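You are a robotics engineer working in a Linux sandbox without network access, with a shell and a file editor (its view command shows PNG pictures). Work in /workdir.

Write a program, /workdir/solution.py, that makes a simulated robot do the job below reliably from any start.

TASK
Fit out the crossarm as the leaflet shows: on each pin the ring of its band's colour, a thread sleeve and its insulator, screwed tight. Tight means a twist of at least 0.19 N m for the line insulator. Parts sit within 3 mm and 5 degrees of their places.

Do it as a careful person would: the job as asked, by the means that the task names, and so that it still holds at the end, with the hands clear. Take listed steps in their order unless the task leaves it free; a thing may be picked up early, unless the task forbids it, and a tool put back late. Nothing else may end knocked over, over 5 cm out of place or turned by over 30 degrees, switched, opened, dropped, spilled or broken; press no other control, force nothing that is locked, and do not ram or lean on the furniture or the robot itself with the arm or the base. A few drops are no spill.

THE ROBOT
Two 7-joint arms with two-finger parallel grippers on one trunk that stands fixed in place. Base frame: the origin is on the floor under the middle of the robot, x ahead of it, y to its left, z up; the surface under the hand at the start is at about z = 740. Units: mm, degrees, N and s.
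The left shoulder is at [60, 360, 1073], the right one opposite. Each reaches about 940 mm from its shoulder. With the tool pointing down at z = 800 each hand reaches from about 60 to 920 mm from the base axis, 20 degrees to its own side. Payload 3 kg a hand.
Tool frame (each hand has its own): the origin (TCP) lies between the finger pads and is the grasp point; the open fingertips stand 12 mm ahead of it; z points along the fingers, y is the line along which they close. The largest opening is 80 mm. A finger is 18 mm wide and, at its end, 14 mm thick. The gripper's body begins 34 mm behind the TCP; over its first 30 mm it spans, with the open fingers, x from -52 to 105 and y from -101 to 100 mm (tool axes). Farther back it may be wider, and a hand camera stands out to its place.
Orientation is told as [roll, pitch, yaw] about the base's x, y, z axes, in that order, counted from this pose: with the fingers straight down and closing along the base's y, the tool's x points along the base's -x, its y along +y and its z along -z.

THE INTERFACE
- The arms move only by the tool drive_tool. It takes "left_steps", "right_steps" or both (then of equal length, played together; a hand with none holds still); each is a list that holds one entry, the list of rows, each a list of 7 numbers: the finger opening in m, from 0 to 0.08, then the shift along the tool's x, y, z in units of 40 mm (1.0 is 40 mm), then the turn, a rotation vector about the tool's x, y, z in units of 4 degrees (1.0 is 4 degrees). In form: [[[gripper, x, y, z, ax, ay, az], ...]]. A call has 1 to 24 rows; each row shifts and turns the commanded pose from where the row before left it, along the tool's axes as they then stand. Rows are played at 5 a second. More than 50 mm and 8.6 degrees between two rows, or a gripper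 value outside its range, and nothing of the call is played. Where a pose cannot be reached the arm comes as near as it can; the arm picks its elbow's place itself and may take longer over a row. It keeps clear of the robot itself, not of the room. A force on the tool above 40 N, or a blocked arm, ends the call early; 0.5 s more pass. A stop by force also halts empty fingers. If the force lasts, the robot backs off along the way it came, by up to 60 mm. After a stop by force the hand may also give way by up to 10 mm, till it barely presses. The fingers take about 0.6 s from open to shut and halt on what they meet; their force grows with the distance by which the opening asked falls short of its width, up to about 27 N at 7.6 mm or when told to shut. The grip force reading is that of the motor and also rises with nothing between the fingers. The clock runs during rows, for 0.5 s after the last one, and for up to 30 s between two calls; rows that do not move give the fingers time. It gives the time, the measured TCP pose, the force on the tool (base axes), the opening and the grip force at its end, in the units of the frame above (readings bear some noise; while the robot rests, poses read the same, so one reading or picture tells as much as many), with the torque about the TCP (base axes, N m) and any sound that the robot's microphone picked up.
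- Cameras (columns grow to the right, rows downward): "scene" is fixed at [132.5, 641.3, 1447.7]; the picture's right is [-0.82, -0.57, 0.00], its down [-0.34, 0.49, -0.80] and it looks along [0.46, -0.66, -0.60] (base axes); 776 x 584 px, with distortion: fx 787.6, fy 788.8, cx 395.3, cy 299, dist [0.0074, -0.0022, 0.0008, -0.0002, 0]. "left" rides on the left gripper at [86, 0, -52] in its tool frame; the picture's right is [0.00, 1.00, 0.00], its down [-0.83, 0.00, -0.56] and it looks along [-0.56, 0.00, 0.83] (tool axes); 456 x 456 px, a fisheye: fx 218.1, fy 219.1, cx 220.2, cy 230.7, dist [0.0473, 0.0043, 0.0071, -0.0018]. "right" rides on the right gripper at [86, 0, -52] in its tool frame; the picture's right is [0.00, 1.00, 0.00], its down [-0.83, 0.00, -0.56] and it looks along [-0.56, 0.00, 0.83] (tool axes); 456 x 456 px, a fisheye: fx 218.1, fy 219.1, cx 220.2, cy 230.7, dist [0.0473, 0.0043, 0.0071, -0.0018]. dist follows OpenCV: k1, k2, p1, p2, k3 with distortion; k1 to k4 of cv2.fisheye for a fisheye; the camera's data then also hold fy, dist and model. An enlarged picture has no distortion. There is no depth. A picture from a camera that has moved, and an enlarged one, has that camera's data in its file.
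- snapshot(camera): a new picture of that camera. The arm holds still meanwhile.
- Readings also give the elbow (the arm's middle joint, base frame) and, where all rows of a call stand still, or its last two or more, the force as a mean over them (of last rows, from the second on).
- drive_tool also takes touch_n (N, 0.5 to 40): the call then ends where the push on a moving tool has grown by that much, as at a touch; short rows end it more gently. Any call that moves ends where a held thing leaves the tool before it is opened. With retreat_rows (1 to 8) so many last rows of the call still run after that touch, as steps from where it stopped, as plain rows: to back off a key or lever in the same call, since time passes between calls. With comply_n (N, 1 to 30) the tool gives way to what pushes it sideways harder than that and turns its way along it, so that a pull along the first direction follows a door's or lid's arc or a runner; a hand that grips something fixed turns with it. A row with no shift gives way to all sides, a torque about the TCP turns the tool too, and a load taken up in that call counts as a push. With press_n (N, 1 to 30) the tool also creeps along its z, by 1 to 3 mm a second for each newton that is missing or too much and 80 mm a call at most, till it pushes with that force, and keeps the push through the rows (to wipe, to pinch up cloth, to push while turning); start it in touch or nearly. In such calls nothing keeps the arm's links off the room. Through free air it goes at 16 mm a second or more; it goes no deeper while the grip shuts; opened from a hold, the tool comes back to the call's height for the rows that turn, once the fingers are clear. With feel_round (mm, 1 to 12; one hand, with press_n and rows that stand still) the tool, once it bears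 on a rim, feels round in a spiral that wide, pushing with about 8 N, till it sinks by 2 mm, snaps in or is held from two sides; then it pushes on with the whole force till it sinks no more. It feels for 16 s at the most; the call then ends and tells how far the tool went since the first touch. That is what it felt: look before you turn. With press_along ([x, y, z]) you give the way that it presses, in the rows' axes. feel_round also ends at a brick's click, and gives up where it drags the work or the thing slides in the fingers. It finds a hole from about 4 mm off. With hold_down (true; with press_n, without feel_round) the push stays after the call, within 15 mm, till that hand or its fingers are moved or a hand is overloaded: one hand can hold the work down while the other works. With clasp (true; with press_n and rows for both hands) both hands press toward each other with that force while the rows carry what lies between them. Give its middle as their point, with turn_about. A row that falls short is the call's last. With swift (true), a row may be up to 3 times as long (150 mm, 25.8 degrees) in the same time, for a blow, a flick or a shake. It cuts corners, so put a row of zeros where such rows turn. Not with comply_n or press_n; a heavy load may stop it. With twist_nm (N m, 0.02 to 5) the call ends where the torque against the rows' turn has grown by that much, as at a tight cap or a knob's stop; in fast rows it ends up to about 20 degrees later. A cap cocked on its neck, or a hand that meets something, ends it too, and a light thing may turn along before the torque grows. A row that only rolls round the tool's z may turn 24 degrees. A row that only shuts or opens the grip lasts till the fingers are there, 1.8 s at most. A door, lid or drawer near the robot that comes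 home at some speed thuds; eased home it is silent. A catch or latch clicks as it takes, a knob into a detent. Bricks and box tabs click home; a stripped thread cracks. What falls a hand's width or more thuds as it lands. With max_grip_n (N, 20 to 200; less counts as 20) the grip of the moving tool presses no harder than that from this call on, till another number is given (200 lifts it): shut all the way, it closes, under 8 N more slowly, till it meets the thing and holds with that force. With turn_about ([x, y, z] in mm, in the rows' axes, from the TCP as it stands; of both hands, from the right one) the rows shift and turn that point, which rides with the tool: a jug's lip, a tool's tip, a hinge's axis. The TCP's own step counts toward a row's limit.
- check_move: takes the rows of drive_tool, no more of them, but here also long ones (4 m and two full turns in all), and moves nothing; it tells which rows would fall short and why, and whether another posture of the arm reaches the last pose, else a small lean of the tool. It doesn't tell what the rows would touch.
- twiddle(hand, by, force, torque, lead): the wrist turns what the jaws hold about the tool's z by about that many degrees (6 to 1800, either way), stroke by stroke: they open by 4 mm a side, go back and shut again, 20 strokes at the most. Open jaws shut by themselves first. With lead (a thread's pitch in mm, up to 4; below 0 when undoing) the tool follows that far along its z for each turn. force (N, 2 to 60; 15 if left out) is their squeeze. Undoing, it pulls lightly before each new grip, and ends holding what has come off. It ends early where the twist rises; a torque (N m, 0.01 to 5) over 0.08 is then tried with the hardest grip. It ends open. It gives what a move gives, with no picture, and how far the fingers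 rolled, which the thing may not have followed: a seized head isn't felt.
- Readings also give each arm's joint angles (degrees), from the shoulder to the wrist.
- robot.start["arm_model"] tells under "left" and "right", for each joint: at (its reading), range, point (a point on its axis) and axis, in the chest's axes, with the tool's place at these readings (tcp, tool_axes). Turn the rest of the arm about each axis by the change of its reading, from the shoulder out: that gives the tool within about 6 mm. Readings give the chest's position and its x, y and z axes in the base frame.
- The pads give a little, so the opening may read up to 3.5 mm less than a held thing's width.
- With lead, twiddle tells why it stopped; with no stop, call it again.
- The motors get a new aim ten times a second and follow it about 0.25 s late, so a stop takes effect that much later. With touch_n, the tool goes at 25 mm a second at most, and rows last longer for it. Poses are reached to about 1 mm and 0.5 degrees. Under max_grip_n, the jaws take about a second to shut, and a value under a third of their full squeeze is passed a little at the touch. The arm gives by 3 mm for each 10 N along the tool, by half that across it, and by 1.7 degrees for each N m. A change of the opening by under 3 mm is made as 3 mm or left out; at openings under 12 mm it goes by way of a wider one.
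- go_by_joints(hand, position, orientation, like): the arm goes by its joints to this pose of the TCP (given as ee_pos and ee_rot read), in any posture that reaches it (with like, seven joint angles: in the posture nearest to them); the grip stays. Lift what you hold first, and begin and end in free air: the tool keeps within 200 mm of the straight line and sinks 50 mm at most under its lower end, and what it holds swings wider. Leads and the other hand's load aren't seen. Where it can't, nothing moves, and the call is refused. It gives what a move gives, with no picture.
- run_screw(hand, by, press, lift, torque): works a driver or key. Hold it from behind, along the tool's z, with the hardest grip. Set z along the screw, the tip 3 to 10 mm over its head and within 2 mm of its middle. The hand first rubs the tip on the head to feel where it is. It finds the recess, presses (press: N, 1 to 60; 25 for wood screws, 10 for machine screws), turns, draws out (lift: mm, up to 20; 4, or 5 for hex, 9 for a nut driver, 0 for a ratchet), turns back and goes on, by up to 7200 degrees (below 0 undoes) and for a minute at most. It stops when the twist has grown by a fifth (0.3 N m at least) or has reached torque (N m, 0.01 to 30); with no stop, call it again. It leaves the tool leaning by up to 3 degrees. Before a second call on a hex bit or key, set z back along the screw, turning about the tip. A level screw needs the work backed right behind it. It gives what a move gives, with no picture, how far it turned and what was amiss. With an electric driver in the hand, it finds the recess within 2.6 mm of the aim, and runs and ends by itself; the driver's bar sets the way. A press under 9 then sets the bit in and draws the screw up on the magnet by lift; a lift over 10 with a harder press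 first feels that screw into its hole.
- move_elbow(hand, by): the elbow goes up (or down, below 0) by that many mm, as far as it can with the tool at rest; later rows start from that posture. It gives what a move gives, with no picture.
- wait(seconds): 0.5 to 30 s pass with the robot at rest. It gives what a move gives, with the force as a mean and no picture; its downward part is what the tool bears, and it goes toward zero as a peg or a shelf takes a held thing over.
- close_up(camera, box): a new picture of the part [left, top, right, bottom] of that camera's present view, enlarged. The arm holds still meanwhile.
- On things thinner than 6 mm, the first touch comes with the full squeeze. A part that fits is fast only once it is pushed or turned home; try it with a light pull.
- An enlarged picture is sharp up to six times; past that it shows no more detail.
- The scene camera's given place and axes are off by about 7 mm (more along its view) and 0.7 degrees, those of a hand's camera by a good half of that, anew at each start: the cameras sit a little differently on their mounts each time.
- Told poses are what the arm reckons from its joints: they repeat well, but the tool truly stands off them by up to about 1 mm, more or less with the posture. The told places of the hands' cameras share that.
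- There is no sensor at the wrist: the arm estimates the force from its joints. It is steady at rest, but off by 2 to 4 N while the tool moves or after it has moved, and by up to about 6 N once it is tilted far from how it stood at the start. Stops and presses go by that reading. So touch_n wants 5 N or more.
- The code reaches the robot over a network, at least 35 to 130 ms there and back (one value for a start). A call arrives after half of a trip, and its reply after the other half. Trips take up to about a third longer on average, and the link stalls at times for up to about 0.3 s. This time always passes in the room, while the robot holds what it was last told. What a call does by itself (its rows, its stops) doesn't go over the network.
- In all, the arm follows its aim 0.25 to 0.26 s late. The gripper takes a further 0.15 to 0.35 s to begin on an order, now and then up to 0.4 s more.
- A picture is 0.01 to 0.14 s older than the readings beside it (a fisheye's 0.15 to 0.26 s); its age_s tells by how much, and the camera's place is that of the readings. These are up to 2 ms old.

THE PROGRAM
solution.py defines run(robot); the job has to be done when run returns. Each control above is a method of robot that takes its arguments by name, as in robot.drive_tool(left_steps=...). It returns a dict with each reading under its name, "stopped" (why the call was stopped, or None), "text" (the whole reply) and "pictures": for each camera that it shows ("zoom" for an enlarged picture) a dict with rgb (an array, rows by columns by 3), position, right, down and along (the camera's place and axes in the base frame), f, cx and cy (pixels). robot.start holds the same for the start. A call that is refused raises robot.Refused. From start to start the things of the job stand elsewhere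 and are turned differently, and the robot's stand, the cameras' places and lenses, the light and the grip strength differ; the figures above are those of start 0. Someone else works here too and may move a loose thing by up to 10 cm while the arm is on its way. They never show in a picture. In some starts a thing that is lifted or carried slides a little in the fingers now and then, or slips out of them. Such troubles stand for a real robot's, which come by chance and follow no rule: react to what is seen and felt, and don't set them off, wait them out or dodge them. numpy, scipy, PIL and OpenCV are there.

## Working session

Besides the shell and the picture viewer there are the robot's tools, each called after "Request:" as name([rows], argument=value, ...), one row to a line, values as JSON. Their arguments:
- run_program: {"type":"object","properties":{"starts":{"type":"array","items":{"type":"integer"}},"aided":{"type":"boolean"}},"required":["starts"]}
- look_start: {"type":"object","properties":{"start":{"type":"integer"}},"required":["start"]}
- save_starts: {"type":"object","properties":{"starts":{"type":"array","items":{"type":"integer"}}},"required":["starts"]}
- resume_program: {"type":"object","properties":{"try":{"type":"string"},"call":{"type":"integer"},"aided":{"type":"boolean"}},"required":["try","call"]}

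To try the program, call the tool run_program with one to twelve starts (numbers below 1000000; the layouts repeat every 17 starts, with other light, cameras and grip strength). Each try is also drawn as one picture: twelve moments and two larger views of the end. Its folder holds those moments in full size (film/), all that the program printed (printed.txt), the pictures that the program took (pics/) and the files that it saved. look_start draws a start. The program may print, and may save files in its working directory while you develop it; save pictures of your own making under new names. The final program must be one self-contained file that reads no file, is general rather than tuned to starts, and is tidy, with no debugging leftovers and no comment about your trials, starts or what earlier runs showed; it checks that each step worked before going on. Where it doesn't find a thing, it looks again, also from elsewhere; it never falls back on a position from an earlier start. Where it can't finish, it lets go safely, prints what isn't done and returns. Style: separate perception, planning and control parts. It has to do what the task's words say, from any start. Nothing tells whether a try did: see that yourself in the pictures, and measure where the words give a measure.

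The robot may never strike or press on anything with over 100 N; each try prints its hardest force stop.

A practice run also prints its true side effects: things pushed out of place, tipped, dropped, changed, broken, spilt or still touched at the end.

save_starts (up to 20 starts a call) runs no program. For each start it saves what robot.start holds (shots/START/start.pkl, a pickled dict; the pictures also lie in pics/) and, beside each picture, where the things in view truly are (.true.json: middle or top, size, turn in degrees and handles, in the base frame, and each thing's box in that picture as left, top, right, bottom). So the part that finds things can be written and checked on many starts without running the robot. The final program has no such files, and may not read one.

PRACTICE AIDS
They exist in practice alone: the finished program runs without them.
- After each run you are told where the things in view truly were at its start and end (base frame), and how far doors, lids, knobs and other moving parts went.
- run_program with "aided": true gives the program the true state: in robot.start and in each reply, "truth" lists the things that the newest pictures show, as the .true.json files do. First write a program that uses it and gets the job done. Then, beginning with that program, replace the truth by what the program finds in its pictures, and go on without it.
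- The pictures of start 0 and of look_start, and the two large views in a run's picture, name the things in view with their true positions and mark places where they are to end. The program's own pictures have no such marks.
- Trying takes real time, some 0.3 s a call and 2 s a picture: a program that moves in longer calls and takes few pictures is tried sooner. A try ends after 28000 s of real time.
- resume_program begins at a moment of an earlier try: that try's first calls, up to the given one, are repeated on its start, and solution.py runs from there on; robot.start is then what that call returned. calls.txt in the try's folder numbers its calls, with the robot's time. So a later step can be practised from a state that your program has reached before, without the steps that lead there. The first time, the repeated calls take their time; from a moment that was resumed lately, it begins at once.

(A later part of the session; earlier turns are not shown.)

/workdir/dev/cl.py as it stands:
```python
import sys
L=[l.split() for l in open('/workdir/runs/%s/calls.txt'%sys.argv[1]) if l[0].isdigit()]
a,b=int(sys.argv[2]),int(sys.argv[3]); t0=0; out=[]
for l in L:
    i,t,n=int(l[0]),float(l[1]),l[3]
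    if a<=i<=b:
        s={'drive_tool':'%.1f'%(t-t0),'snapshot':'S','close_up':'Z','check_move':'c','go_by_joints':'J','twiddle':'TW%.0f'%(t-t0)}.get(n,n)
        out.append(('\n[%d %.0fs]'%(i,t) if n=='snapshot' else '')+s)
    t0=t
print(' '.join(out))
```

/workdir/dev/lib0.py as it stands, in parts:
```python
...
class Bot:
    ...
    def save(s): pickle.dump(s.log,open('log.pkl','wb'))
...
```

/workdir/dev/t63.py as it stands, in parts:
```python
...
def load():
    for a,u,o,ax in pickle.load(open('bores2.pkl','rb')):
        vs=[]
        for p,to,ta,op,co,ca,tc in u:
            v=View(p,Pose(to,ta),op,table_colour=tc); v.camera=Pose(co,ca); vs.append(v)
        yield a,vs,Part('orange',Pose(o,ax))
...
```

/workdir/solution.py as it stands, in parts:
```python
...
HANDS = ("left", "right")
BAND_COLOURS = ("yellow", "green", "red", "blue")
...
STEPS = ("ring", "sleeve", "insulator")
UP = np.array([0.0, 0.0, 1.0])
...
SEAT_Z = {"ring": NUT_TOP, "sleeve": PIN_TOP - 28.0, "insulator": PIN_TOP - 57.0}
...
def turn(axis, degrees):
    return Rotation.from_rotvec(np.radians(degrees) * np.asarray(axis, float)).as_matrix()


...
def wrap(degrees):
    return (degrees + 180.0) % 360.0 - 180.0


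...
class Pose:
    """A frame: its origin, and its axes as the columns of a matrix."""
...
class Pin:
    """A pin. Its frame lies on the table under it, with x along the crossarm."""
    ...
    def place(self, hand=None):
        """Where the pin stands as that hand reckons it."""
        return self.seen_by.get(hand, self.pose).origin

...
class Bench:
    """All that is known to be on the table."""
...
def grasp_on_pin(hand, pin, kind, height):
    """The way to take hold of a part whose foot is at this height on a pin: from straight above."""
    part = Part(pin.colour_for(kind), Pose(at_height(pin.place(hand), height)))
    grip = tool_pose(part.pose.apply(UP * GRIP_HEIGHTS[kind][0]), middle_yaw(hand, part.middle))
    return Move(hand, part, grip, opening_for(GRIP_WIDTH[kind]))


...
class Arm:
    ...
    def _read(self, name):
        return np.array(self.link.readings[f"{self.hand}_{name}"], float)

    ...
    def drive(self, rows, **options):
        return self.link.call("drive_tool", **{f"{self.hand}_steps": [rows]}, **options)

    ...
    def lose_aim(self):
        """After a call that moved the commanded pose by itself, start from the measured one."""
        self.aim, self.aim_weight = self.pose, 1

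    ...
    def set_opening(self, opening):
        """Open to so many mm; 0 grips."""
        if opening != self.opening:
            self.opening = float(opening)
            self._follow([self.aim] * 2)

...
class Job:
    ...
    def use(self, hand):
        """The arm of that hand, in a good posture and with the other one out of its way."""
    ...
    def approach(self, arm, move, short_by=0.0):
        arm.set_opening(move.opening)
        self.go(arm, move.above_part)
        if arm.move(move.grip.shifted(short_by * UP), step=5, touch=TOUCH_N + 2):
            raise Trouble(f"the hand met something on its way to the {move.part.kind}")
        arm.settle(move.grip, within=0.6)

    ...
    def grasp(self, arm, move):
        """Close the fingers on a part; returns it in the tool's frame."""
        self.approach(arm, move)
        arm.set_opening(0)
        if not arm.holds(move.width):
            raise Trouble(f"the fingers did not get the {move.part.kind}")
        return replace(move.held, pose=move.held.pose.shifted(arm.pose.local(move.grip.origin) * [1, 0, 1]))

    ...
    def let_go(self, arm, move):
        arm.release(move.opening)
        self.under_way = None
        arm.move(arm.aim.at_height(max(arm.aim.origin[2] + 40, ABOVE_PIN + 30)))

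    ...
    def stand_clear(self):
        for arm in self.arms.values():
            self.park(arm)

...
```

View /workdir/runs/078_start313/film.png

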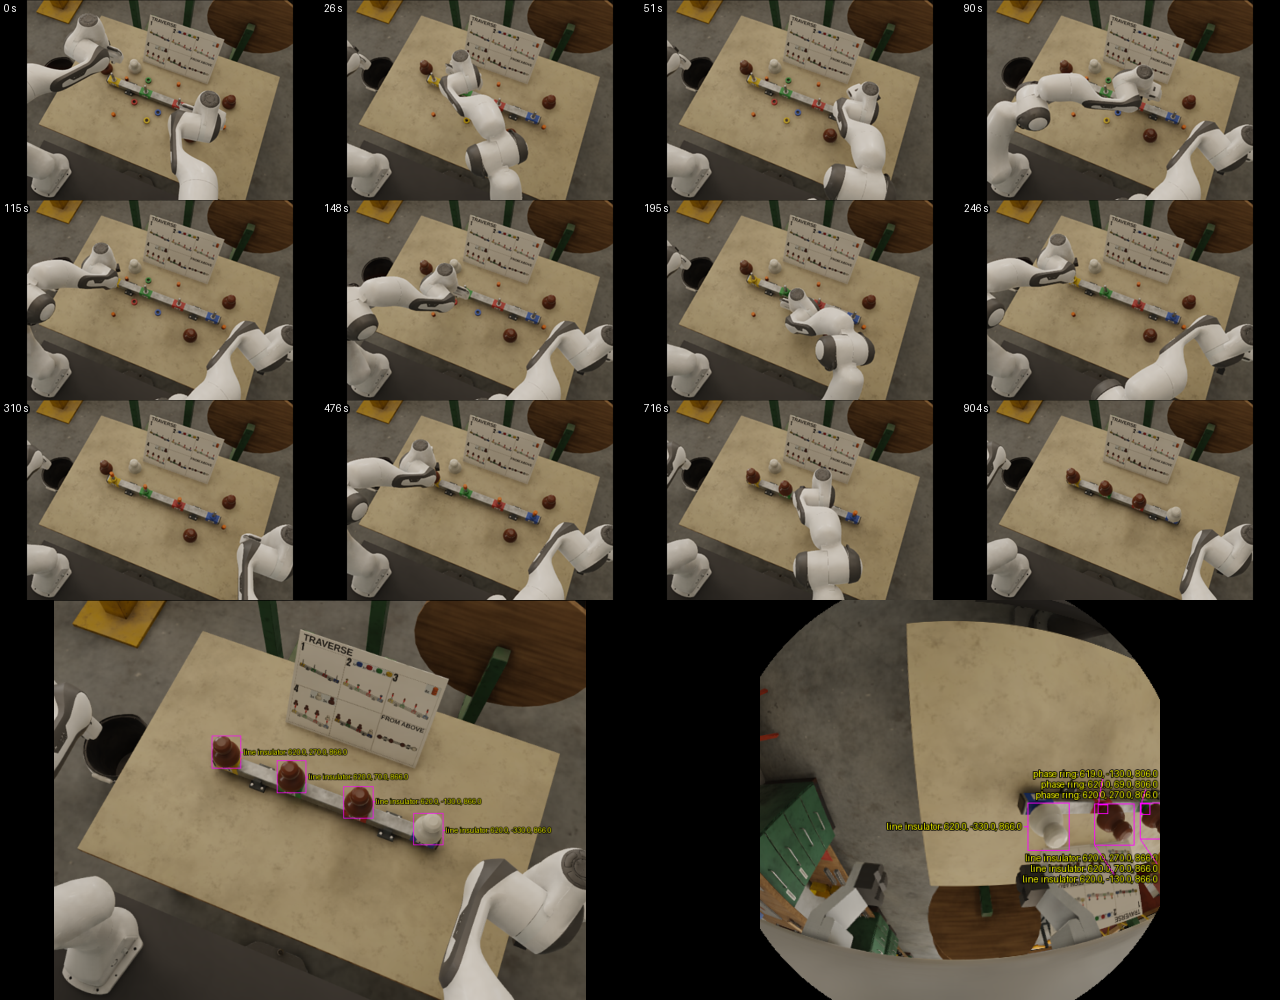

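```bash
cd /workdir; ls runs/078_start317/pics | tail -30; ls runs/078_start317/pics | wc -l; python3 - <<'E'
import glob
from PIL import Image, ImageDraw
runs=sorted(glob.glob('runs/078_start3*'))
W,H=480,360
m=Image.new('RGB',(W*4,H*3))
for i,r in enumerate(runs):
    f=sorted(glob.glob(r+'/film/*.png'))[-1]
    im=Image.open(f).convert('RGB'); 
    if i==0: print(im.size)
    im=im.resize((W,H),Image.LANCZOS); ImageDraw.Draw(im).text((5,5),r[-3:],fill=(255,255,0))
    m.paste(im,(W*(i%4),H*(i//4)))
m.save('/tmp/ends078.png')
E
for d in runs/078_start3*; do echo "== $d"; grep twiddle $d/calls.txt | wc -l; done; python3 dev/cl.py 078_start317 150 420
```

```text
370_zoom.json
370_zoom.png
377_zoom.json
377_zoom.png
397_zoom.json
397_zoom.png
400_right.json
400_right.png
402_zoom.json
402_zoom.png
418_zoom.json
418_zoom.png
422_left.json
422_left.png
423_zoom.json
423_zoom.png
429_zoom.json
429_zoom.png
431_zoom.json
431_zoom.png
440_right.json
440_right.png
441_zoom.json
441_zoom.png
448_zoom.json
448_zoom.png
458_zoom.json
458_zoom.png
468_zoom.json
468_zoom.png
190
(640, 400)
== runs/078_start312
7
== runs/078_start313
7
== runs/078_start314
8
== runs/078_start315
7
== runs/078_start316
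8
== runs/078_start317
10
== runs/078_start318
7
== runs/078_start319
8
== runs/078_start320
8
== runs/078_start321
8
== runs/078_start322
8
== runs/078_start323
7
4.0 4.7 1.2 5.5 0.8 Z 1.4 1.0 1.1 4.9 1.2 1.9 5.9 c 3.9 
[165 284s]S Z c 1.2 0.9 4.8 1.2 1.2 2.2 1.9 
[175 298s]S c 1.8 
[178 302s]S Z c 1.4 0.9 4.6 1.2 3.5 Z 1.3 3.8 1.3 1.0 1.0 Z 5.1 c 3.1 
[196 332s]S Z c 1.1 4.6 1.7 3.4 Z 2.6 6.3 1.2 1.0 1.1 Z 5.5 c 4.8 
[213 367s]S Z c 2.4 4.7 1.2 5.4 Z 4.4 1.0 1.1 1.6 Z 2.7 J J J J c 2.4 
[233 404s]S Z c 1.8 4.7 1.4 4.1 Z 4.4 1.2 1.0 4.3 J J J J J 2.6 Z 3.7 c 3.9 
[255 446s]S Z c 1.3 1.0 2.7 1.0 1.0 1.1 1.8 3.2 Z 1.5 1.0 1.0 1.0 4.1 1.6 1.2 0.9 1.0 Z 1.0 2.4 TW69 1.3 TW23 1.3 0.8 1.1 Z 4.6 c 3.1 
[289 581s]S Z c 1.4 1.1 2.9 1.8 4.1 Z 1.4 4.0 1.8 1.3 0.8 4.8 3.7 Z 3.1 2.4 TW76 1.3 1.6 1.6 Z 5.7 2.5 c 2.9 
[317 708s]S Z c 1.1 2.8 1.0 1.8 3.9 Z 4.4 1.6 1.4 0.9 1.0 Z 1.2 2.4 1.9 1.3 1.4 0.8 1.3 TW67 1.4 TW64 1.3 TW66 1.3 0.9 5.5 4.0 Z 1.1 1.0 
[351 954s]S 1.3 Z 1.1 4.2 2.5 1.9 1.2 2.0 0.8 1.3 TW69 1.4 TW23 1.4 0.8 1.0 Z 5.2 c 4.8 
[372 1077s]S Z c 2.4 2.8 1.8 5.6 Z 1.5 Z 5.2 1.2 1.6 5.8 1.0 c 3.6 
[389 1112s]S Z c 1.0 2.7 1.0 1.7 4.7 Z 1.4 1.1 1.0 1.0 4.1 1.8 1.1 0.8 1.1 Z 0.9 2.2 TW68 1.4 TW22 1.3 0.9 1.0 Z 3.7
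```

View /tmp/ends078.png

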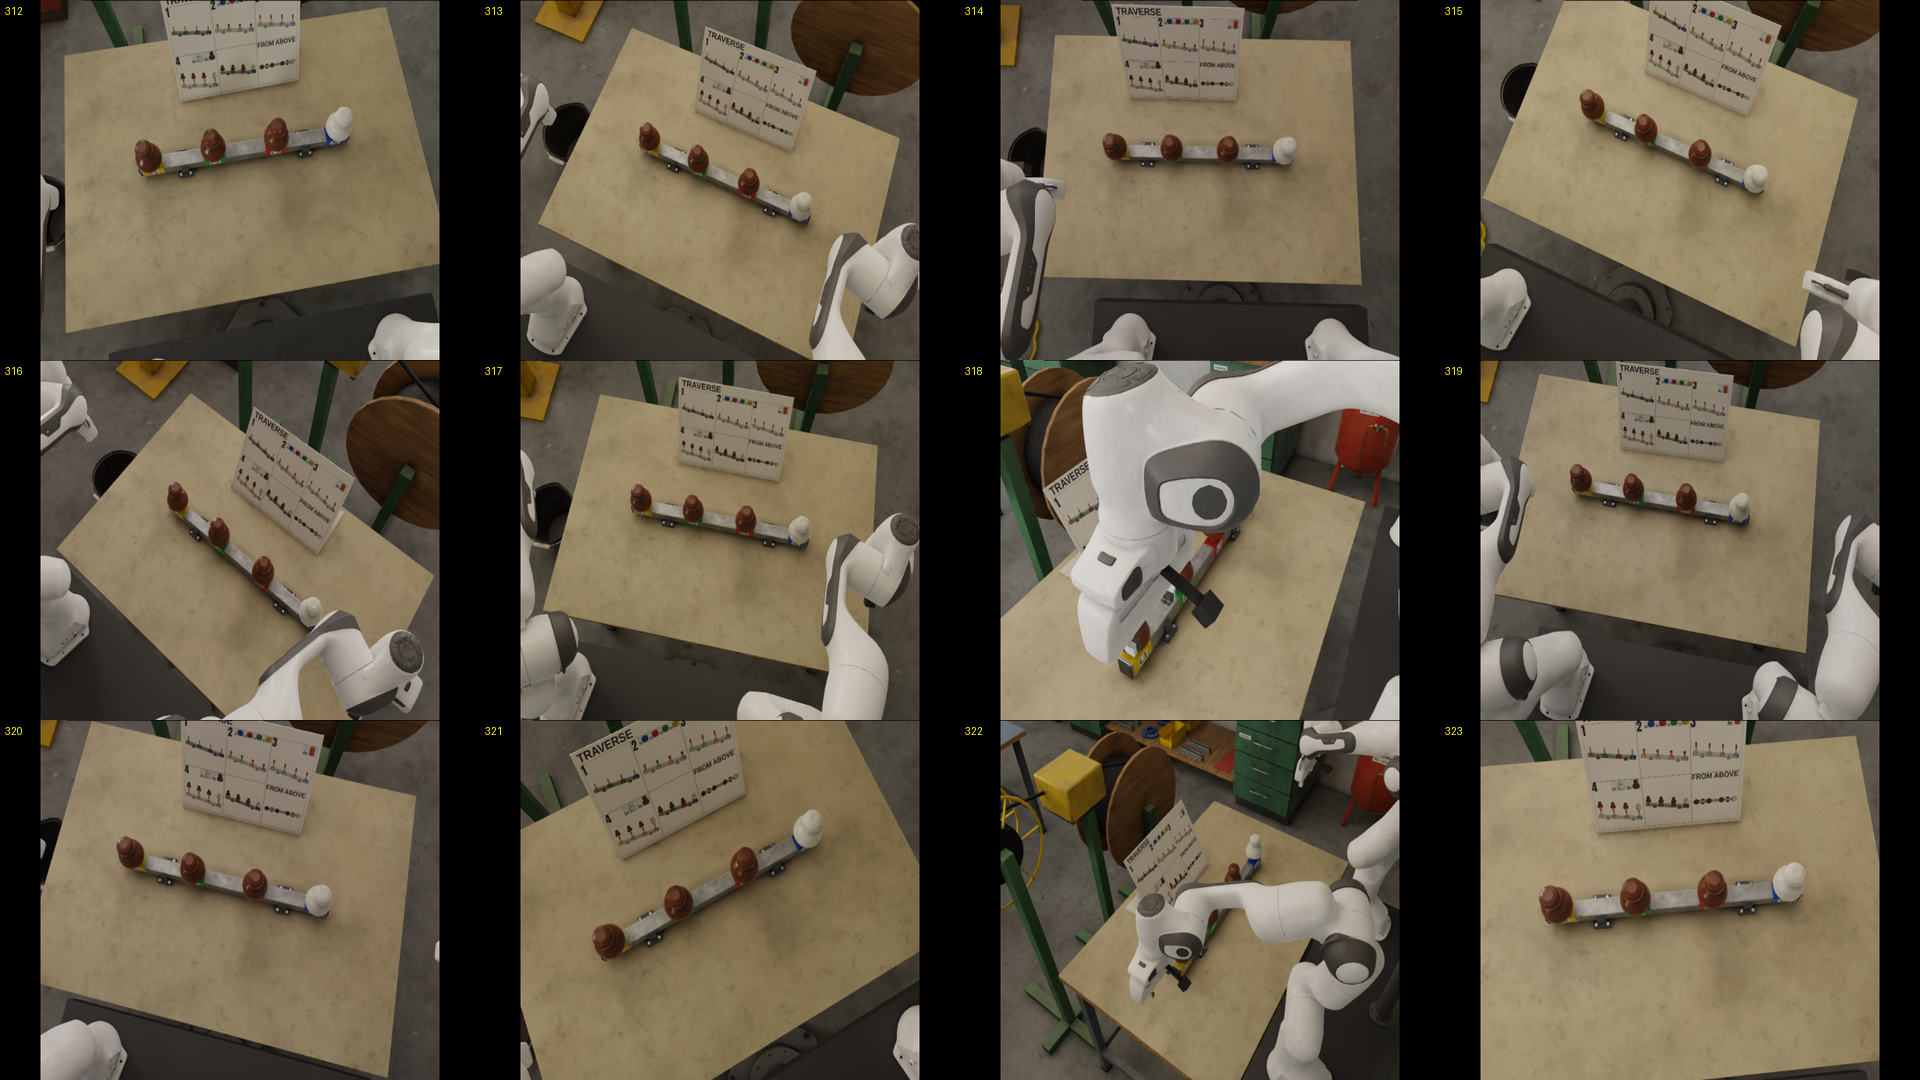

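```bash
cd /workdir; cat runs/078_start317/pics/370_zoom.json; echo; python3 - <<'E'
import glob, json, numpy as np, cv2
from PIL import Image, ImageDraw
pins={312:(620,320),313:(620,270),314:(620,420),315:(670,270),316:(570,270),317:(620,220),318:(620,420),319:(620,420),320:(570,370),321:(620,320),322:(570,270),323:(570,270)}
S=200
m=Image.new('RGB',(S*8,S*6))
for i,(s,(x,y0)) in enumerate(pins.items()):
    fs=sorted(glob.glob(f'runs/078_start{s}/pics/*_zoom.json'))
    for k in range(4):
        best=None
        for f in fs:
            c=json.load(open(f)); c=c.get('camera',c)
            R=np.array([c['right'],c['down'],c['along']]); p=np.array(c['position'])
            im=None
            def pr(z):
                q=R@(np.array([x,y0-200*k,z])-p); return np.array([c['cx']+c['f']*q[0]/q[2],c['cy']+c['f']*q[1]/q[2]]),q[2]
            (a,d),(b,_)=pr(867),pr(806)
            im=Image.open(f[:-5]+'.png').convert('RGB'); w,h=im.size
            if d>0 and d<260 and 0.2*w<a[0]<0.8*w and 0.15*h<a[1]<0.85*h:
                hsv=cv2.cvtColor(np.array(im),cv2.COLOR_RGB2HSV)[int(a[1])-8:int(a[1])+8,int(a[0])-8:int(a[0])+8].reshape(-1,3)
                H,Sa,V=np.median(hsv,0)
                if 6<H<20 and Sa>170 and V>90 and 0<b[0]<w and 0<b[1]<h*1.15: best=(f,im)
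        if best:
            im=best[1].resize((S,S),Image.LANCZOS); ImageDraw.Draw(im).text((3,3),f"{s} {best[0][-13:-10]}",fill=(255,255,0))
            m.paste(im,(S*((i%2)*4+k),S*(i//2)))
        else: print('none',s,k)
m.save('/tmp/pins078.png')
E
```

```text
{"position": [583.2, -259.7, 1012.6], "right": [-0.9011, 0.4336, -0.0014], "down": [0.3571, 0.7438, 0.5651], "along": [0.246, 0.5086, -0.8251], "f": 284.0, "cx": 223.7, "cy": 127.5, "age_s": 0.173}
none 312 0
none 312 1
none 313 0
none 313 2
none 313 3
none 314 3
none 315 3
none 316 2
none 316 3
none 317 3
none 319 0
none 319 1
none 319 2
none 319 3
none 322 0
none 322 2
none 323 1
none 323 2
none 323 3
```

View /tmp/pins078.png

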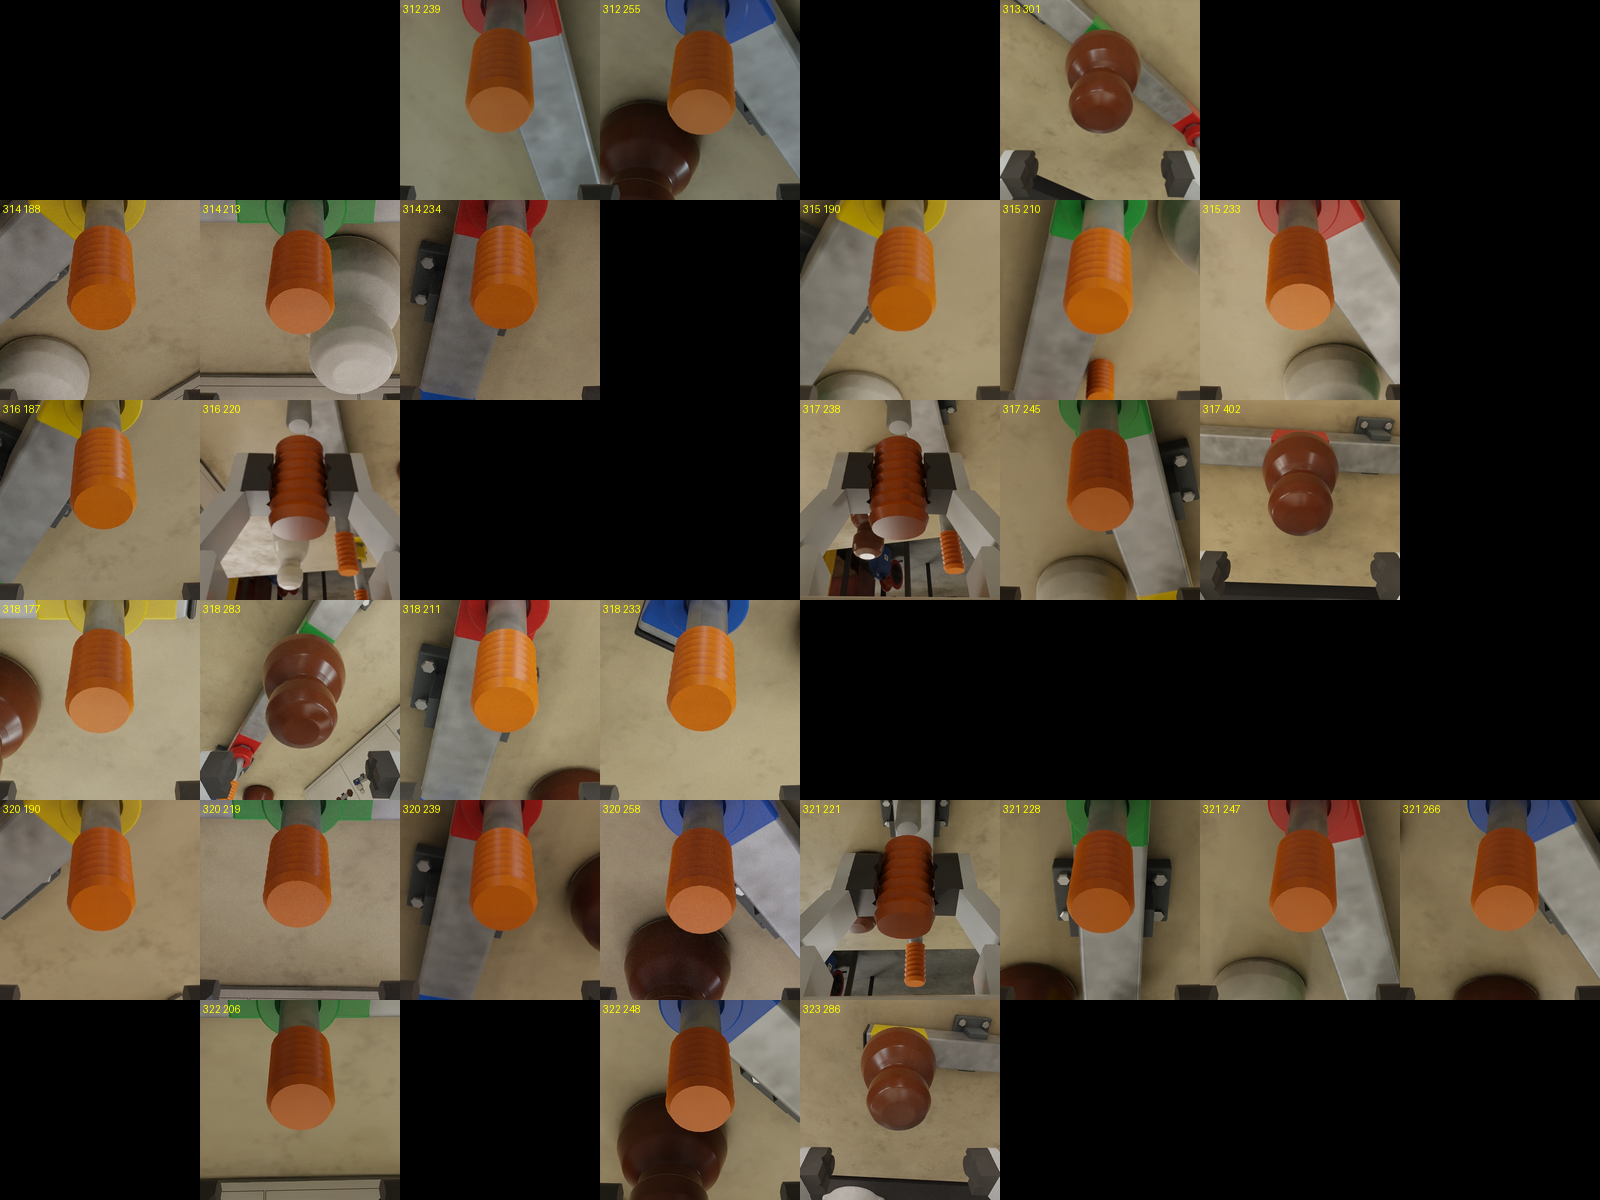

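```bash
cd /workdir; cat > dev/pinsheet.py <<'E'
import glob, json, sys, numpy as np
from PIL import Image, ImageDraw
def sheet(batch,pins,out):
    S=200
    m=Image.new('RGB',(S*8,S*((len(pins)+1)//2)))
    for i,(s,(x,y0)) in enumerate(pins.items()):
        fs=sorted(glob.glob(f'/workdir/runs/{batch}_start{s}/pics/*_zoom.json'))
        for k in range(4):
            best=None
            for f in fs:
                c=json.load(open(f))
                R=np.array([c['right'],c['down'],c['along']]); p=np.array(c['position'])
                q=R@(np.array([x,y0-200*k,876])-p)
                w,h=Image.open(f[:-5]+'.png').size
                u=np.array([c['cx']+c['f']*q[0]/q[2],c['cy']+c['f']*q[1]/q[2]])/w
                if q[2]>0 and np.abs(u-.5).max()<0.09 and abs(p[2]-980)<4 and 55<w*q[2]/c['f']<90: best=f
            if best:
                im=Image.open(best[:-5]+'.png').convert('RGB').resize((S,S),Image.LANCZOS); ImageDraw.Draw(im).text((3,3),f"{s} {best[-13:-10]}",fill=(255,255,255))
                m.paste(im,(S*((i%2)*4+k),S*(i//2)))
            else: print('none',s,k)
    m.save(out)
if __name__=='__main__':
    sheet('078',{312:(620,320),313:(620,270),314:(620,420),315:(670,270),316:(570,270),317:(620,220),318:(620,420),319:(620,420),320:(570,370),321:(620,320),322:(570,270),323:(570,270)},'/tmp/pins078b.png')
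E
cat runs/078_start320/pics/239_zoom.json; echo; python3 dev/pinsheet.py
```

```text
{"position": [547.9, 54.4, 979.2], "right": [0.9697, 0.2441, -0.0029], "down": [0.2037, -0.8032, 0.5598], "along": [0.1343, -0.5434, -0.8286], "f": 940.6, "cx": 221.7, "cy": 139.4, "age_s": 0.198}
none 312 2
none 312 3
none 313 0
none 313 1
none 320 3
none 321 1
none 321 2
none 321 3
```

View /tmp/pins078b.png

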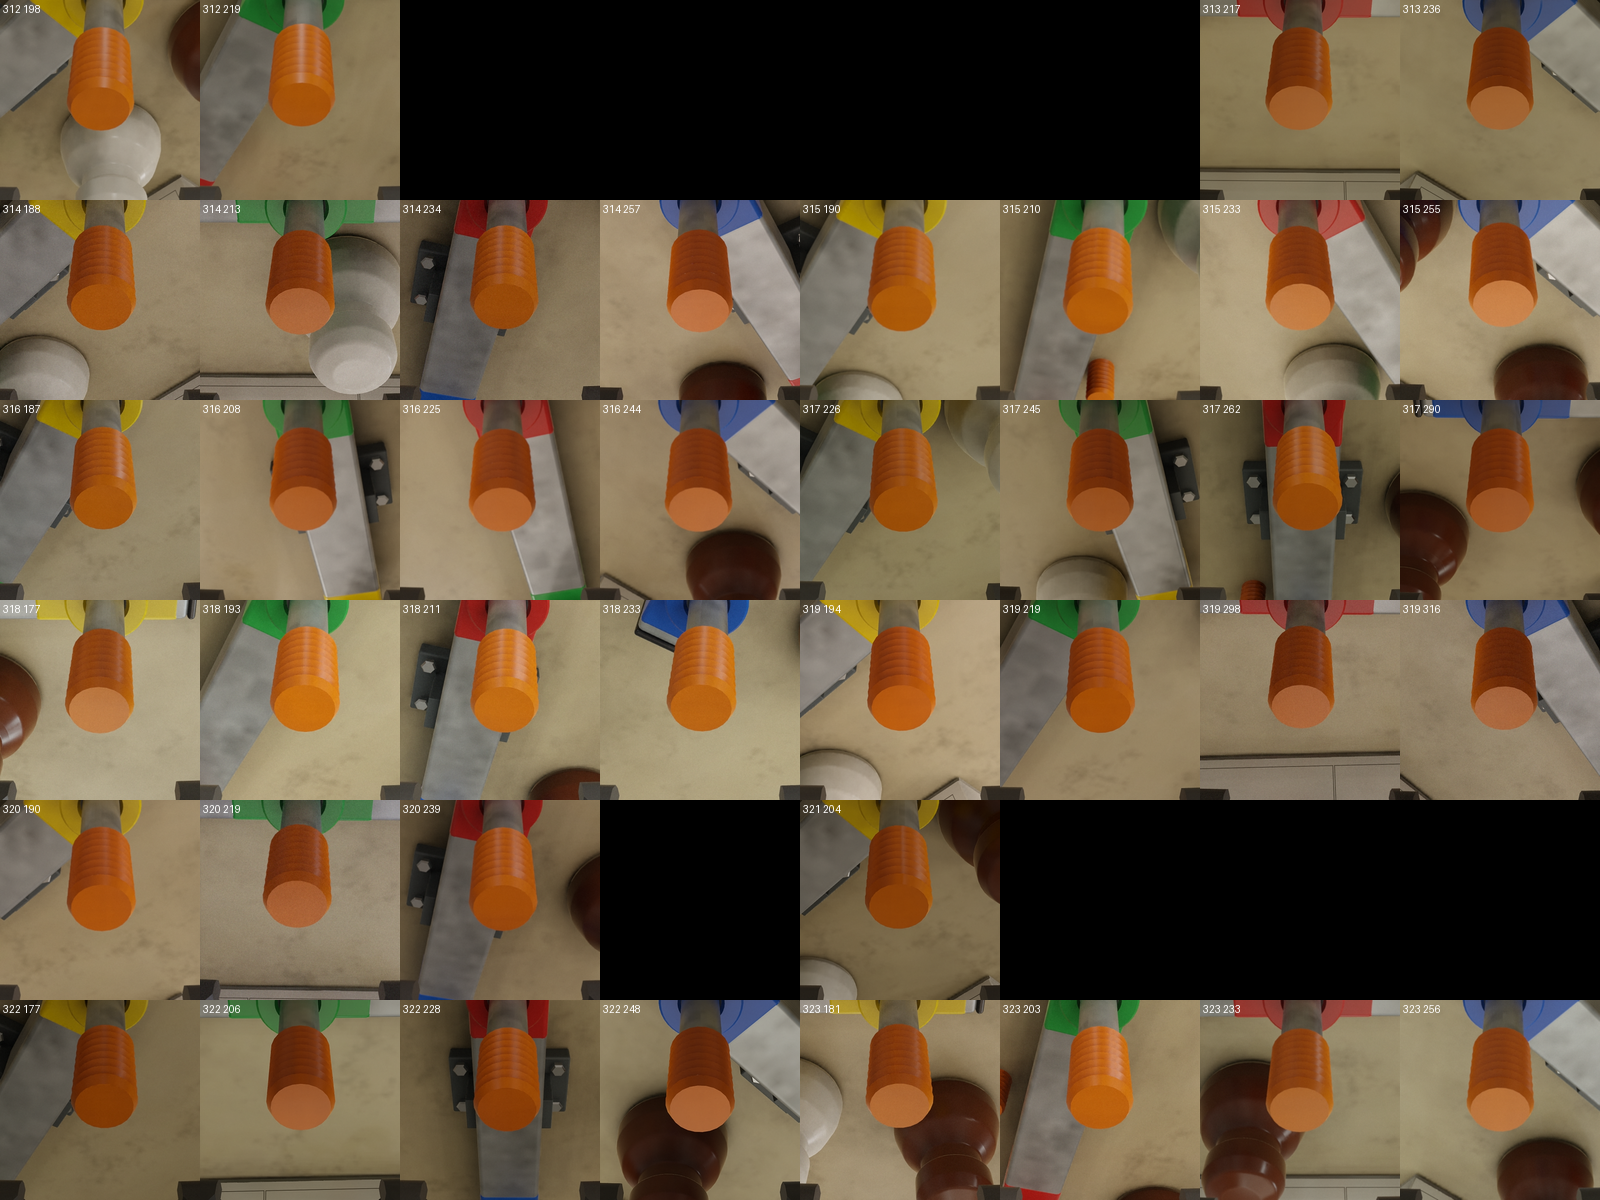

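```bash
cd /workdir/dev; cat exp_tight.py; echo ------; cat exp_near.py; echo -----; cat t21.py; echo ----; python3 cl.py 078_start319 60 330; python3 cl.py 078_start316 200 360
```

```text
def mini(robot, hand, opening=0):
    link = Link(robot)
    link.readings = dict(robot.start, pictures=robot.snapshot(camera=hand)["pictures"])
    arm = Arm(link, hand); arm.opening = opening
    return arm

def say(arm, *what):
    r = arm.link.readings; p = arm.pose.origin
    t = [(x['name'].split()[-1][:3], x['centre'], x['tilt']) for x in r.get('truth', []) if np.linalg.norm(np.array(x['centre'][:2]) - p[:2]) < 30 and 'ring' not in x['name']]
    DBG(*what, p, arm.force, (r.get('stopped') or '')[-60:], t)

def run(robot):
    arm = mini(robot, "right", 60)
    def turned():
        p = arm.pose.origin
        return [{k: v for k, v in x.items() if k in ('turn_deg', 'turn', 'turned', 'yaw')} or list(x) for x in arm.link.readings['truth'] if np.linalg.norm(np.array(x['centre'][:2]) - p[:2]) < 30 and 'insul' in x['name']]
    def roll(a, n, tag):
        for k in range(n):
            arm.drive([[arm.opening / 1000, 0, 0, 0, 0, 0, a / 4]])
            DBG(tag, arm._read("ee_rot")[2], arm.twist, turned())
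    roll(-2, 2, "free ccw"); roll(2, 2, "free cw")
    arm.set_opening(0)
    roll(1, 6, "cw"); roll(-2, 3, "back"); roll(-3, 10, "ccw")
------

def run(robot):
    st = dict(robot.start); st["pictures"] = {h: robot.snapshot(camera=h)["pictures"][h] for h in HANDS}; robot.start = st
    job = Job(robot)
    pins=[Pin(c,Pose(np.array([620,320-200*i,740.]),turn(UP,-90))) for i,c in enumerate(BAND_COLOURS)]
    for p in pins: p.seen_by={h:p.pose for h in HANDS}; p.mounted=['ring','sleeve']; p.done=['ring','sleeve']
    for p in pins[:3]: p.mounted.append('insulator'); p.done.append('insulator')
    del pins[3].seen_by['left']
    b=job.bench=Bench(pins); b.leaflet=Pose(np.array([816,9,740.]),turn(UP,1))
    job.arms['right'].mount=np.array([-0.01, 1.36, 2.18, 0.45, -0.58, 0.08]); job.arms['left'].mount=np.array([-5.36, 1.49, 3.05, 0.15, -0.48, 0.42])
    job.learn_bench=lambda: None
    print(job.do())
-----
import pickle,sys,numpy as np,glob
for d in sorted(glob.glob('/workdir/runs/'+sys.argv[1]+'_start*')):
    log=pickle.load(open(d+'/calls.pkl','rb'))
    def ins(i,p):
        return [x for x in log[i][2].get('truth',[]) if 'insul' in x['name'] and np.linalg.norm(np.array(x['centre'][:2])-p[:2])<30]
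    out=[]
    for i,(n,k,r) in enumerate(log):
        if n=='twiddle' and log[i-1][0]!='twiddle':
            j=i
            while log[j+1][0]=='twiddle': j+=1
            p=np.array(r[k['hand']+'_ee_pos'])
            a,b=ins(i-1,p),ins(j,p)
            if a and b: out.append((k['hand'][0],a[0]['centre'][2],b[0]['centre'][2],(a[0]['yaw']-b[0]['yaw']+180)%360-180,j-i+1))
    print(d[-10:],out)
----
1.0 1.0 1.0 2.0 1.2 2.1 1.6 
[67 105s]S c 2.4 
[70 109s]S Z c 1.2 2.6 4.6 1.0 1.0 1.0 1.0 1.2 5.4 2.2 Z 1.2 Z 5.2 1.2 0.9 1.7 Z c 2.4 
[93 146s]S Z c 0.8 4.8 1.0 1.7 3.8 Z 5.2 1.2 1.0 0.8 Z 6.0 c 4.5 
[110 179s]S Z c 1.2 4.2 4.8 1.7 5.2 Z 1.4 1.0 1.0 1.0 4.7 1.3 1.0 1.0 Z c 4.3 
[130 217s]S Z c 2.1 4.8 1.0 1.7 5.4 1.6 Z 1.3 4.4 1.1 1.0 1.0 Z 4.7 c 3.2 
[149 251s]S Z c 1.2 0.8 4.6 1.0 1.2 3.7 Z 1.3 4.1 1.0 1.0 1.0 Z c 3.0 
[167 277s]S Z c 0.8 4.6 1.0 1.0 1.0 1.0 1.2 3.3 Z 1.3 1.0 1.0 1.0 3.9 1.2 1.0 1.0 Z 4.6 c 5.4 0.8 
[192 315s]S Z c 1.2 1.0 4.6 1.4 1.6 1.2 1.8 1.5 
[203 330s]S c 1.4 
[206 333s]S Z c 2.6 Z c 1.4 Z c 1.2 4.6 4.6 1.2 3.8 Z 1.3 1.0 1.0 1.0 4.6 1.2 1.8 c 3.4 
[230 376s]S Z c 2.6 Z c 1.9 Z c 1.6 3.0 4.6 1.2 5.5 1.2 Z 1.3 1.0 0.9 2.2 6.5 1.1 1.0 5.2 J J J J J 3.8 Z c 2.8 
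[263 434s]S Z c 1.1 4.6 1.0 1.0 3.0 Z 1.3 4.0 1.2 1.0 1.2 Z 4.3 c 2.8 
[281 461s]S Z c 1.4 1.0 2.7 2.0 3.2 Z 1.4 4.0 1.6 1.2 0.8 1.0 Z 0.9 2.2 1.0 1.0 1.0 TW71 1.3 TW24 1.2 1.0 1.0 Z c 4.2 
[311 593s]S Z c 1.0 2.6 1.7 4.4 Z 1.4 0.9 1.0 4.0 1.8 1.0 0.8 1.0 Z 0.8 2.4 TW69
4.7 Z 1.2 1.0 4.1 1.2 1.0 0.9 Z 4.0 c 3.1 
[212 358s]S Z c 1.2 0.9 2.8 0.9 1.7 3.4 Z 1.3 1.0 3.9 1.8 1.1 0.8 3.8 2.5 Z 2.6 2.4 0.9 1.7 1.1 1.9 1.3 1.1 TW68 1.2 TW22 1.3 0.7 1.0 Z 4.2 c 3.0 
[249 502s]S 1.5 1.7 
[252 505s]S c 1.8 
[255 507s]S Z c 1.0 0.9 2.8 0.9 1.0 1.6 3.8 Z 4.5 1.7 1.2 0.7 5.1 3.6 Z 3.1 2.1 1.0 TW68 1.3 TW22 0.9 0.8 0.9 Z 4.9 c 2.9 
[286 644s]S Z c 0.9 2.8 1.8 4.0 Z 1.3 3.9 1.6 1.2 0.7 1.0 Z 0.9 2.3 1.0 TW49 1.2 TW47 1.2 0.8 0.9 Z 6.4 c 2.7 
[314 778s]S Z c 1.0 2.5 1.0 0.9 1.9 4.9 Z 1.3 0.9 1.0 0.9 4.6 1.3 1.4 5.0 c 3.5 
[334 812s]S Z c 1.0 2.6 0.9 1.8 4.2 Z 1.4 4.1 1.4 1.1 0.9 1.0 Z 0.9 2.3 TW68 1.2 TW24 1.2 0.8 0.9 Z 4.8
```

```bash
cd /workdir/dev; cat > exp_probe.py <<'E'


def run(robot):
    st = dict(robot.start); st["pictures"] = {h: robot.snapshot(camera=h)["pictures"][h] for h in HANDS}; robot.start = st
    job = Job(robot)
    x, y0 = (620, 220) if st["time_s"] > 1100 else (570, 270)
    pins = [Pin(c, Pose(np.array([x, y0 - 200 * i, 740.]), turn(UP, -90))) for i, c in enumerate(BAND_COLOURS)]
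    for p in pins: p.seen_by = {h: p.pose for h in HANDS}; p.mounted = list(STEPS)
    job.bench = Bench(pins)
    for p in pins:
        arm = job.use("left" if p.place()[1] > 0 else "right")
        move = grasp_on_pin(arm.hand, p, "insulator", SEAT_Z["insulator"])
        job.grasp(arm, move)
        m0, y = arm._read("moment")[2], arm._read("ee_rot")[2]
        r = arm.drive([[0, 0, 0, 0, 0, 0, 0.125]] * 20, twist_nm=0.25)
        print(p.colour, "rolled %.1f deg" % wrap(y - arm._read("ee_rot")[2]), "twist now %.2f" % (arm._read("moment")[2] - m0), "|", r["stopped"])
        arm.lose_aim()
        job.let_go(arm, move)
    job.stand_clear()
E
cat src/*.py exp_probe.py | grep -v '^ *DBG(' > ../solution.py; python3 -m py_compile ../solution.py && rm -rf ../__pycache__; tail -2 ../runs/078_start317/calls.txt; tail -2 ../runs/078_start316/calls.txt
```

```text
416 1234.8 s close_up
417 1238.5 s drive_tool
358 932.4 s close_up
359 937.2 s drive_tool
```

Request:
resume_program(try="078_start317", call=417)

```text
start 317: the program ran to its end; ended at 1307 s after 38 calls; force stops 0; side effects: none; picture: runs/079_start317/film.png
truly, at the start (base frame, mm): phase ring middle [658.0, 18.0, 748.0], turned 101.0 degrees; thread sleeve middle [556.0, -187.0, 755.0], turned 113.0 degrees; phase ring middle [523.0, 67.0, 748.0], turned 101.0 degrees; thread sleeve middle [427.0, -160.0, 755.0], turned 170.0 degrees; phase ring middle [416.0, -28.0, 748.0], turned -132.0 degrees; thread sleeve middle [579.0, -387.0, 755.0], turned 46.0 degrees; phase ring middle [520.0, -110.0, 748.0], turned -52.0 degrees; thread sleeve middle [654.0, -145.0, 755.0], turned -5.0 degrees; line insulator middle [757.0, 332.0, 782.0], turned -75.0 degrees; line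 insulator middle [719.0, -287.0, 782.0], turned -86.0 degrees; line insulator middle [767.0, -444.0, 782.0], turned 47.0 degrees; line insulator middle [695.0, 226.0, 782.0], turned -94.0 degrees
truly, at the end (base frame, mm): phase ring middle [620.0, 219.0, 806.0], turned -156.0 degrees; phase ring middle [620.0, 20.0, 806.0], turned 39.0 degrees; phase ring middle [620.0, -180.0, 806.0], turned -160.0 degrees; phase ring middle [620.0, -380.0, 806.0], turned 13.0 degrees; line insulator middle [620.0, 220.0, 866.0], turned -82.0 degrees; line insulator middle [620.0, 20.0, 866.0], turned -65.0 degrees; line insulator middle [620.0, -180.0, 866.0], turned 62.0 degrees; line insulator middle [620.0, -380.0, 866.0], turned -78.0 degrees
yellow rolled 0.4 deg twist now -0.09 | stopped in row 3 (left hand): the torque grew by the amount asked; the commanded pose is now the measured one
green rolled 0.4 deg twist now -0.06 | stopped in row 3 (left hand): the torque grew by the amount asked; the commanded pose is now the measured one
red rolled 0.5 deg twist now 0.03 | stopped in row 3 (right hand): the torque grew by the amount asked; the commanded pose is now the measured one
blue rolled 0.1 deg twist now 0.18 | stopped in row 3 (right hand): the torque grew by the amount asked; the commanded pose is now the measured one
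```

Request:
resume_program(try="078_start316", call=359)

```text
start 316: the program ran to its end; ended at 995 s after 40 calls; force stops 1, the hardest at 40 N; side effects: none; picture: runs/080_start316/film.png
truly, at the start (base frame, mm): phase ring middle [501.0, -294.0, 748.0], turned 110.0 degrees; thread sleeve middle [696.0, -4.0, 755.0], turned -70.0 degrees; phase ring middle [653.0, 107.0, 748.0], turned -164.0 degrees; thread sleeve middle [522.0, 233.0, 755.0], turned 61.0 degrees; phase ring middle [680.0, -134.0, 748.0], turned -142.0 degrees; thread sleeve middle [532.0, 101.0, 755.0], turned -125.0 degrees; phase ring middle [450.0, 8.0, 748.0], turned -161.0 degrees; thread sleeve middle [680.0, -330.0, 755.0], turned 10.0 degrees; line insulator middle [442.0, 142.0, 782.0], turned -10.0 degrees; line insulator middle [690.0, -242.0, 782.0], turned 83.0 degrees; line insulator middle [804.0, -375.0, 782.0], turned 29.0 degrees; line insulator middle [704.0, 343.0, 782.0], turned -98.0 degrees
truly, at the end (base frame, mm): phase ring middle [570.0, 270.0, 806.0], turned 68.0 degrees; phase ring middle [570.0, 70.0, 806.0], turned 154.0 degrees; phase ring middle [570.0, -130.0, 806.0], turned 143.0 degrees; phase ring middle [570.0, -331.0, 806.0], turned 101.0 degrees; line insulator middle [570.0, 270.0, 866.0], turned -2.0 degrees; line insulator middle [570.0, 70.0, 866.0], turned 129.0 degrees; line insulator middle [570.0, -130.0, 866.0], turned 51.0 degrees; line insulator middle [570.0, -330.0, 866.0], turned 159.0 degrees
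yellow rolled 0.4 deg twist now -0.06 | stopped in row 3 (left hand): the torque grew by the amount asked; the commanded pose is now the measured one
green rolled 0.4 deg twist now -0.01 | stopped in row 3 (left hand): the torque grew by the amount asked; the commanded pose is now the measured one
red rolled 0.4 deg twist now -0.03 | stopped in row 3 (right hand): the torque grew by the amount asked; the commanded pose is now the measured one
blue rolled 0.3 deg twist now -0.07 | stopped in row 3 (right hand): the torque grew by the amount asked; the commanded pose is now the measured one
```

```bash
cd /workdir/dev; python3 - <<'E'
s=open('exp_probe.py').read()
a=s.index('        job.grasp(arm, move)'); b=s.index('        arm.lose_aim()')
s=s[:a]+'''        job.approach(arm, move)
        for tag, opening in (("open", move.opening), ("held", 0)):
            arm.set_opening(opening)
            m0, y, out = arm._read("moment")[2], arm._read("ee_rot")[2], []
            for _ in range(8):
                arm.drive([[opening / 1000, 0, 0, 0, 0, 0, 0.125]] + [[opening / 1000, 0, 0, 0, 0, 0, 0]] * 3)
                m = arm._read("moment")[2] - m0
                out.append("%.1f:%.2f" % (wrap(y - arm._read("ee_rot")[2]), m))
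                if abs(m) > 0.35: break
            print(p.colour, tag, "deg:Nm", " ".join(out))
'''+s[b:]
s=s.replace('def run(robot):\n','def run(robot):\n    if robot.start["time_s"] < 900:\n        return print([l for l in robot.start["text"].splitlines() if not l.startswith(("left_", "right_", "chest"))])\n')
open('exp_probe2.py','w').write(s)
E
cat src/*.py exp_probe2.py | grep -v '^ *DBG(' > ../solution.py; python3 -m py_compile ../solution.py && rm -rf ../__pycache__; grep twiddle ../runs/078_start316/calls.txt
```

```text
239 467.6 s twiddle
241 491.3 s twiddle
276 610.7 s twiddle
278 633.6 s twiddle
304 717.7 s twiddle
306 765.9 s twiddle
352 903.7 s twiddle
354 929.4 s twiddle
```

Request:
resume_program(try="078_start317", call=417)

```text
start 317: the program ran to its end; ended at 1369 s after 82 calls; force stops 0; side effects: none; picture: runs/081_start317/film.png
truly, at the start (base frame, mm): phase ring middle [658.0, 18.0, 748.0], turned 101.0 degrees; thread sleeve middle [556.0, -187.0, 755.0], turned 113.0 degrees; phase ring middle [523.0, 67.0, 748.0], turned 101.0 degrees; thread sleeve middle [427.0, -160.0, 755.0], turned 170.0 degrees; phase ring middle [416.0, -28.0, 748.0], turned -132.0 degrees; thread sleeve middle [579.0, -387.0, 755.0], turned 46.0 degrees; phase ring middle [520.0, -110.0, 748.0], turned -52.0 degrees; thread sleeve middle [654.0, -145.0, 755.0], turned -5.0 degrees; line insulator middle [757.0, 332.0, 782.0], turned -75.0 degrees; line insulator middle [719.0, -287.0, 782.0], turned -86.0 degrees; line insulator middle [767.0, -444.0, 782.0], turned 47.0 degrees; line insulator middle [695.0, 226.0, 782.0], turned -94.0 degrees
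truly, at the end (base frame, mm): phase ring middle [620.0, 219.0, 806.0], turned -156.0 degrees; phase ring middle [620.0, 20.0, 806.0], turned 39.0 degrees; phase ring middle [620.0, -180.0, 806.0], turned -160.0 degrees; phase ring middle [620.0, -380.0, 806.0], turned 13.0 degrees; line insulator middle [620.0, 220.0, 866.0], turned -82.0 degrees; line insulator middle [620.0, 20.0, 866.0], turned -65.0 degrees; line insulator middle [620.0, -180.0, 866.0], turned 61.0 degrees; line insulator middle [620.0, -380.0, 866.0], turned -78.0 degrees
yellow open deg:Nm 0.5:0.03 1.0:0.13 1.5:0.14 2.0:0.09 2.5:0.00 3.0:-0.04 3.5:-0.07 4.0:0.07
yellow held deg:Nm 0.0:0.27 0.5:0.34 1.0:0.34 1.1:0.56
green open deg:Nm 0.5:-0.01 1.0:-0.04 1.5:-0.03 2.0:-0.03 2.5:0.07 3.0:-0.07 3.5:0.02 4.0:-0.14
green held deg:Nm 0.0:0.28 0.5:0.30 0.9:0.35
red open deg:Nm 0.5:-0.01 1.0:0.00 1.5:0.00 2.0:0.01 2.5:-0.03 3.0:-0.04 3.5:-0.05 4.0:-0.08
red held deg:Nm 0.1:0.26 0.5:0.36
blue open deg:Nm 0.5:-0.10 1.0:-0.12 1.5:-0.11 2.0:-0.15 2.5:-0.11 3.0:-0.12 3.5:-0.12 4.0:-0.12
blue held deg:Nm 0.0:0.22 0.1:0.56
```

Request:
resume_program(try="078_start316", call=304)

```text
start 316: the program ran to its end; ended at 718 s after 0 calls; force stops 1, the hardest at 40 N; side effects: arm insulator3 is still touched; picture: runs/082_start316/film.png
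truly, at the start (base frame, mm): phase ring middle [501.0, -294.0, 748.0], turned 110.0 degrees; thread sleeve middle [696.0, -4.0, 755.0], turned -70.0 degrees; phase ring middle [653.0, 107.0, 748.0], turned -164.0 degrees; thread sleeve middle [522.0, 233.0, 755.0], turned 61.0 degrees; phase ring middle [680.0, -134.0, 748.0], turned -142.0 degrees; thread sleeve middle [532.0, 101.0, 755.0], turned -125.0 degrees; phase ring middle [450.0, 8.0, 748.0], turned -161.0 degrees; thread sleeve middle [680.0, -330.0, 755.0], turned 10.0 degrees; line insulator middle [442.0, 142.0, 782.0], turned -10.0 degrees; line insulator middle [690.0, -242.0, 782.0], turned 83.0 degrees; line insulator middle [804.0, -375.0, 782.0], turned 29.0 degrees; line insulator middle [704.0, 343.0, 782.0], turned -98.0 degrees
truly, at the end (base frame, mm): phase ring middle [570.0, 270.0, 806.0], turned 68.0 degrees; thread sleeve middle [570.0, -130.0, 867.0], turned -25.0 degrees; phase ring middle [570.0, 70.0, 806.0], turned 154.0 degrees; thread sleeve middle [570.0, 270.0, 867.0], turned 180.0 degrees; phase ring middle [570.0, -130.0, 806.0], turned 143.0 degrees; thread sleeve middle [570.0, 70.0, 867.0], turned 127.0 degrees; phase ring middle [570.0, -331.0, 806.0], turned 101.0 degrees; thread sleeve middle [570.0, -330.0, 867.0], turned -81.0 degrees; line insulator middle [570.0, 270.0, 866.0], turned -2.0 degrees; line insulator middle [570.0, 70.0, 866.0], turned 129.0 degrees; line insulator middle [570.0, -130.0, 870.0], turned 89.0 degrees; line insulator middle [704.0, 343.0, 782.0], turned -98.0 degrees; leaflet middle [866.0, -35.0, 873.0], turned -90.0 degrees
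['time_s: 717.7', 'stops so far: 1, the hardest at 40 N', 'stopped: the force on the tool passed its limit at 40 N (the readings are from after the stop); the commanded pose is now the measured one', 'fingers rolled: 680.0', 'strokes: 5']
```

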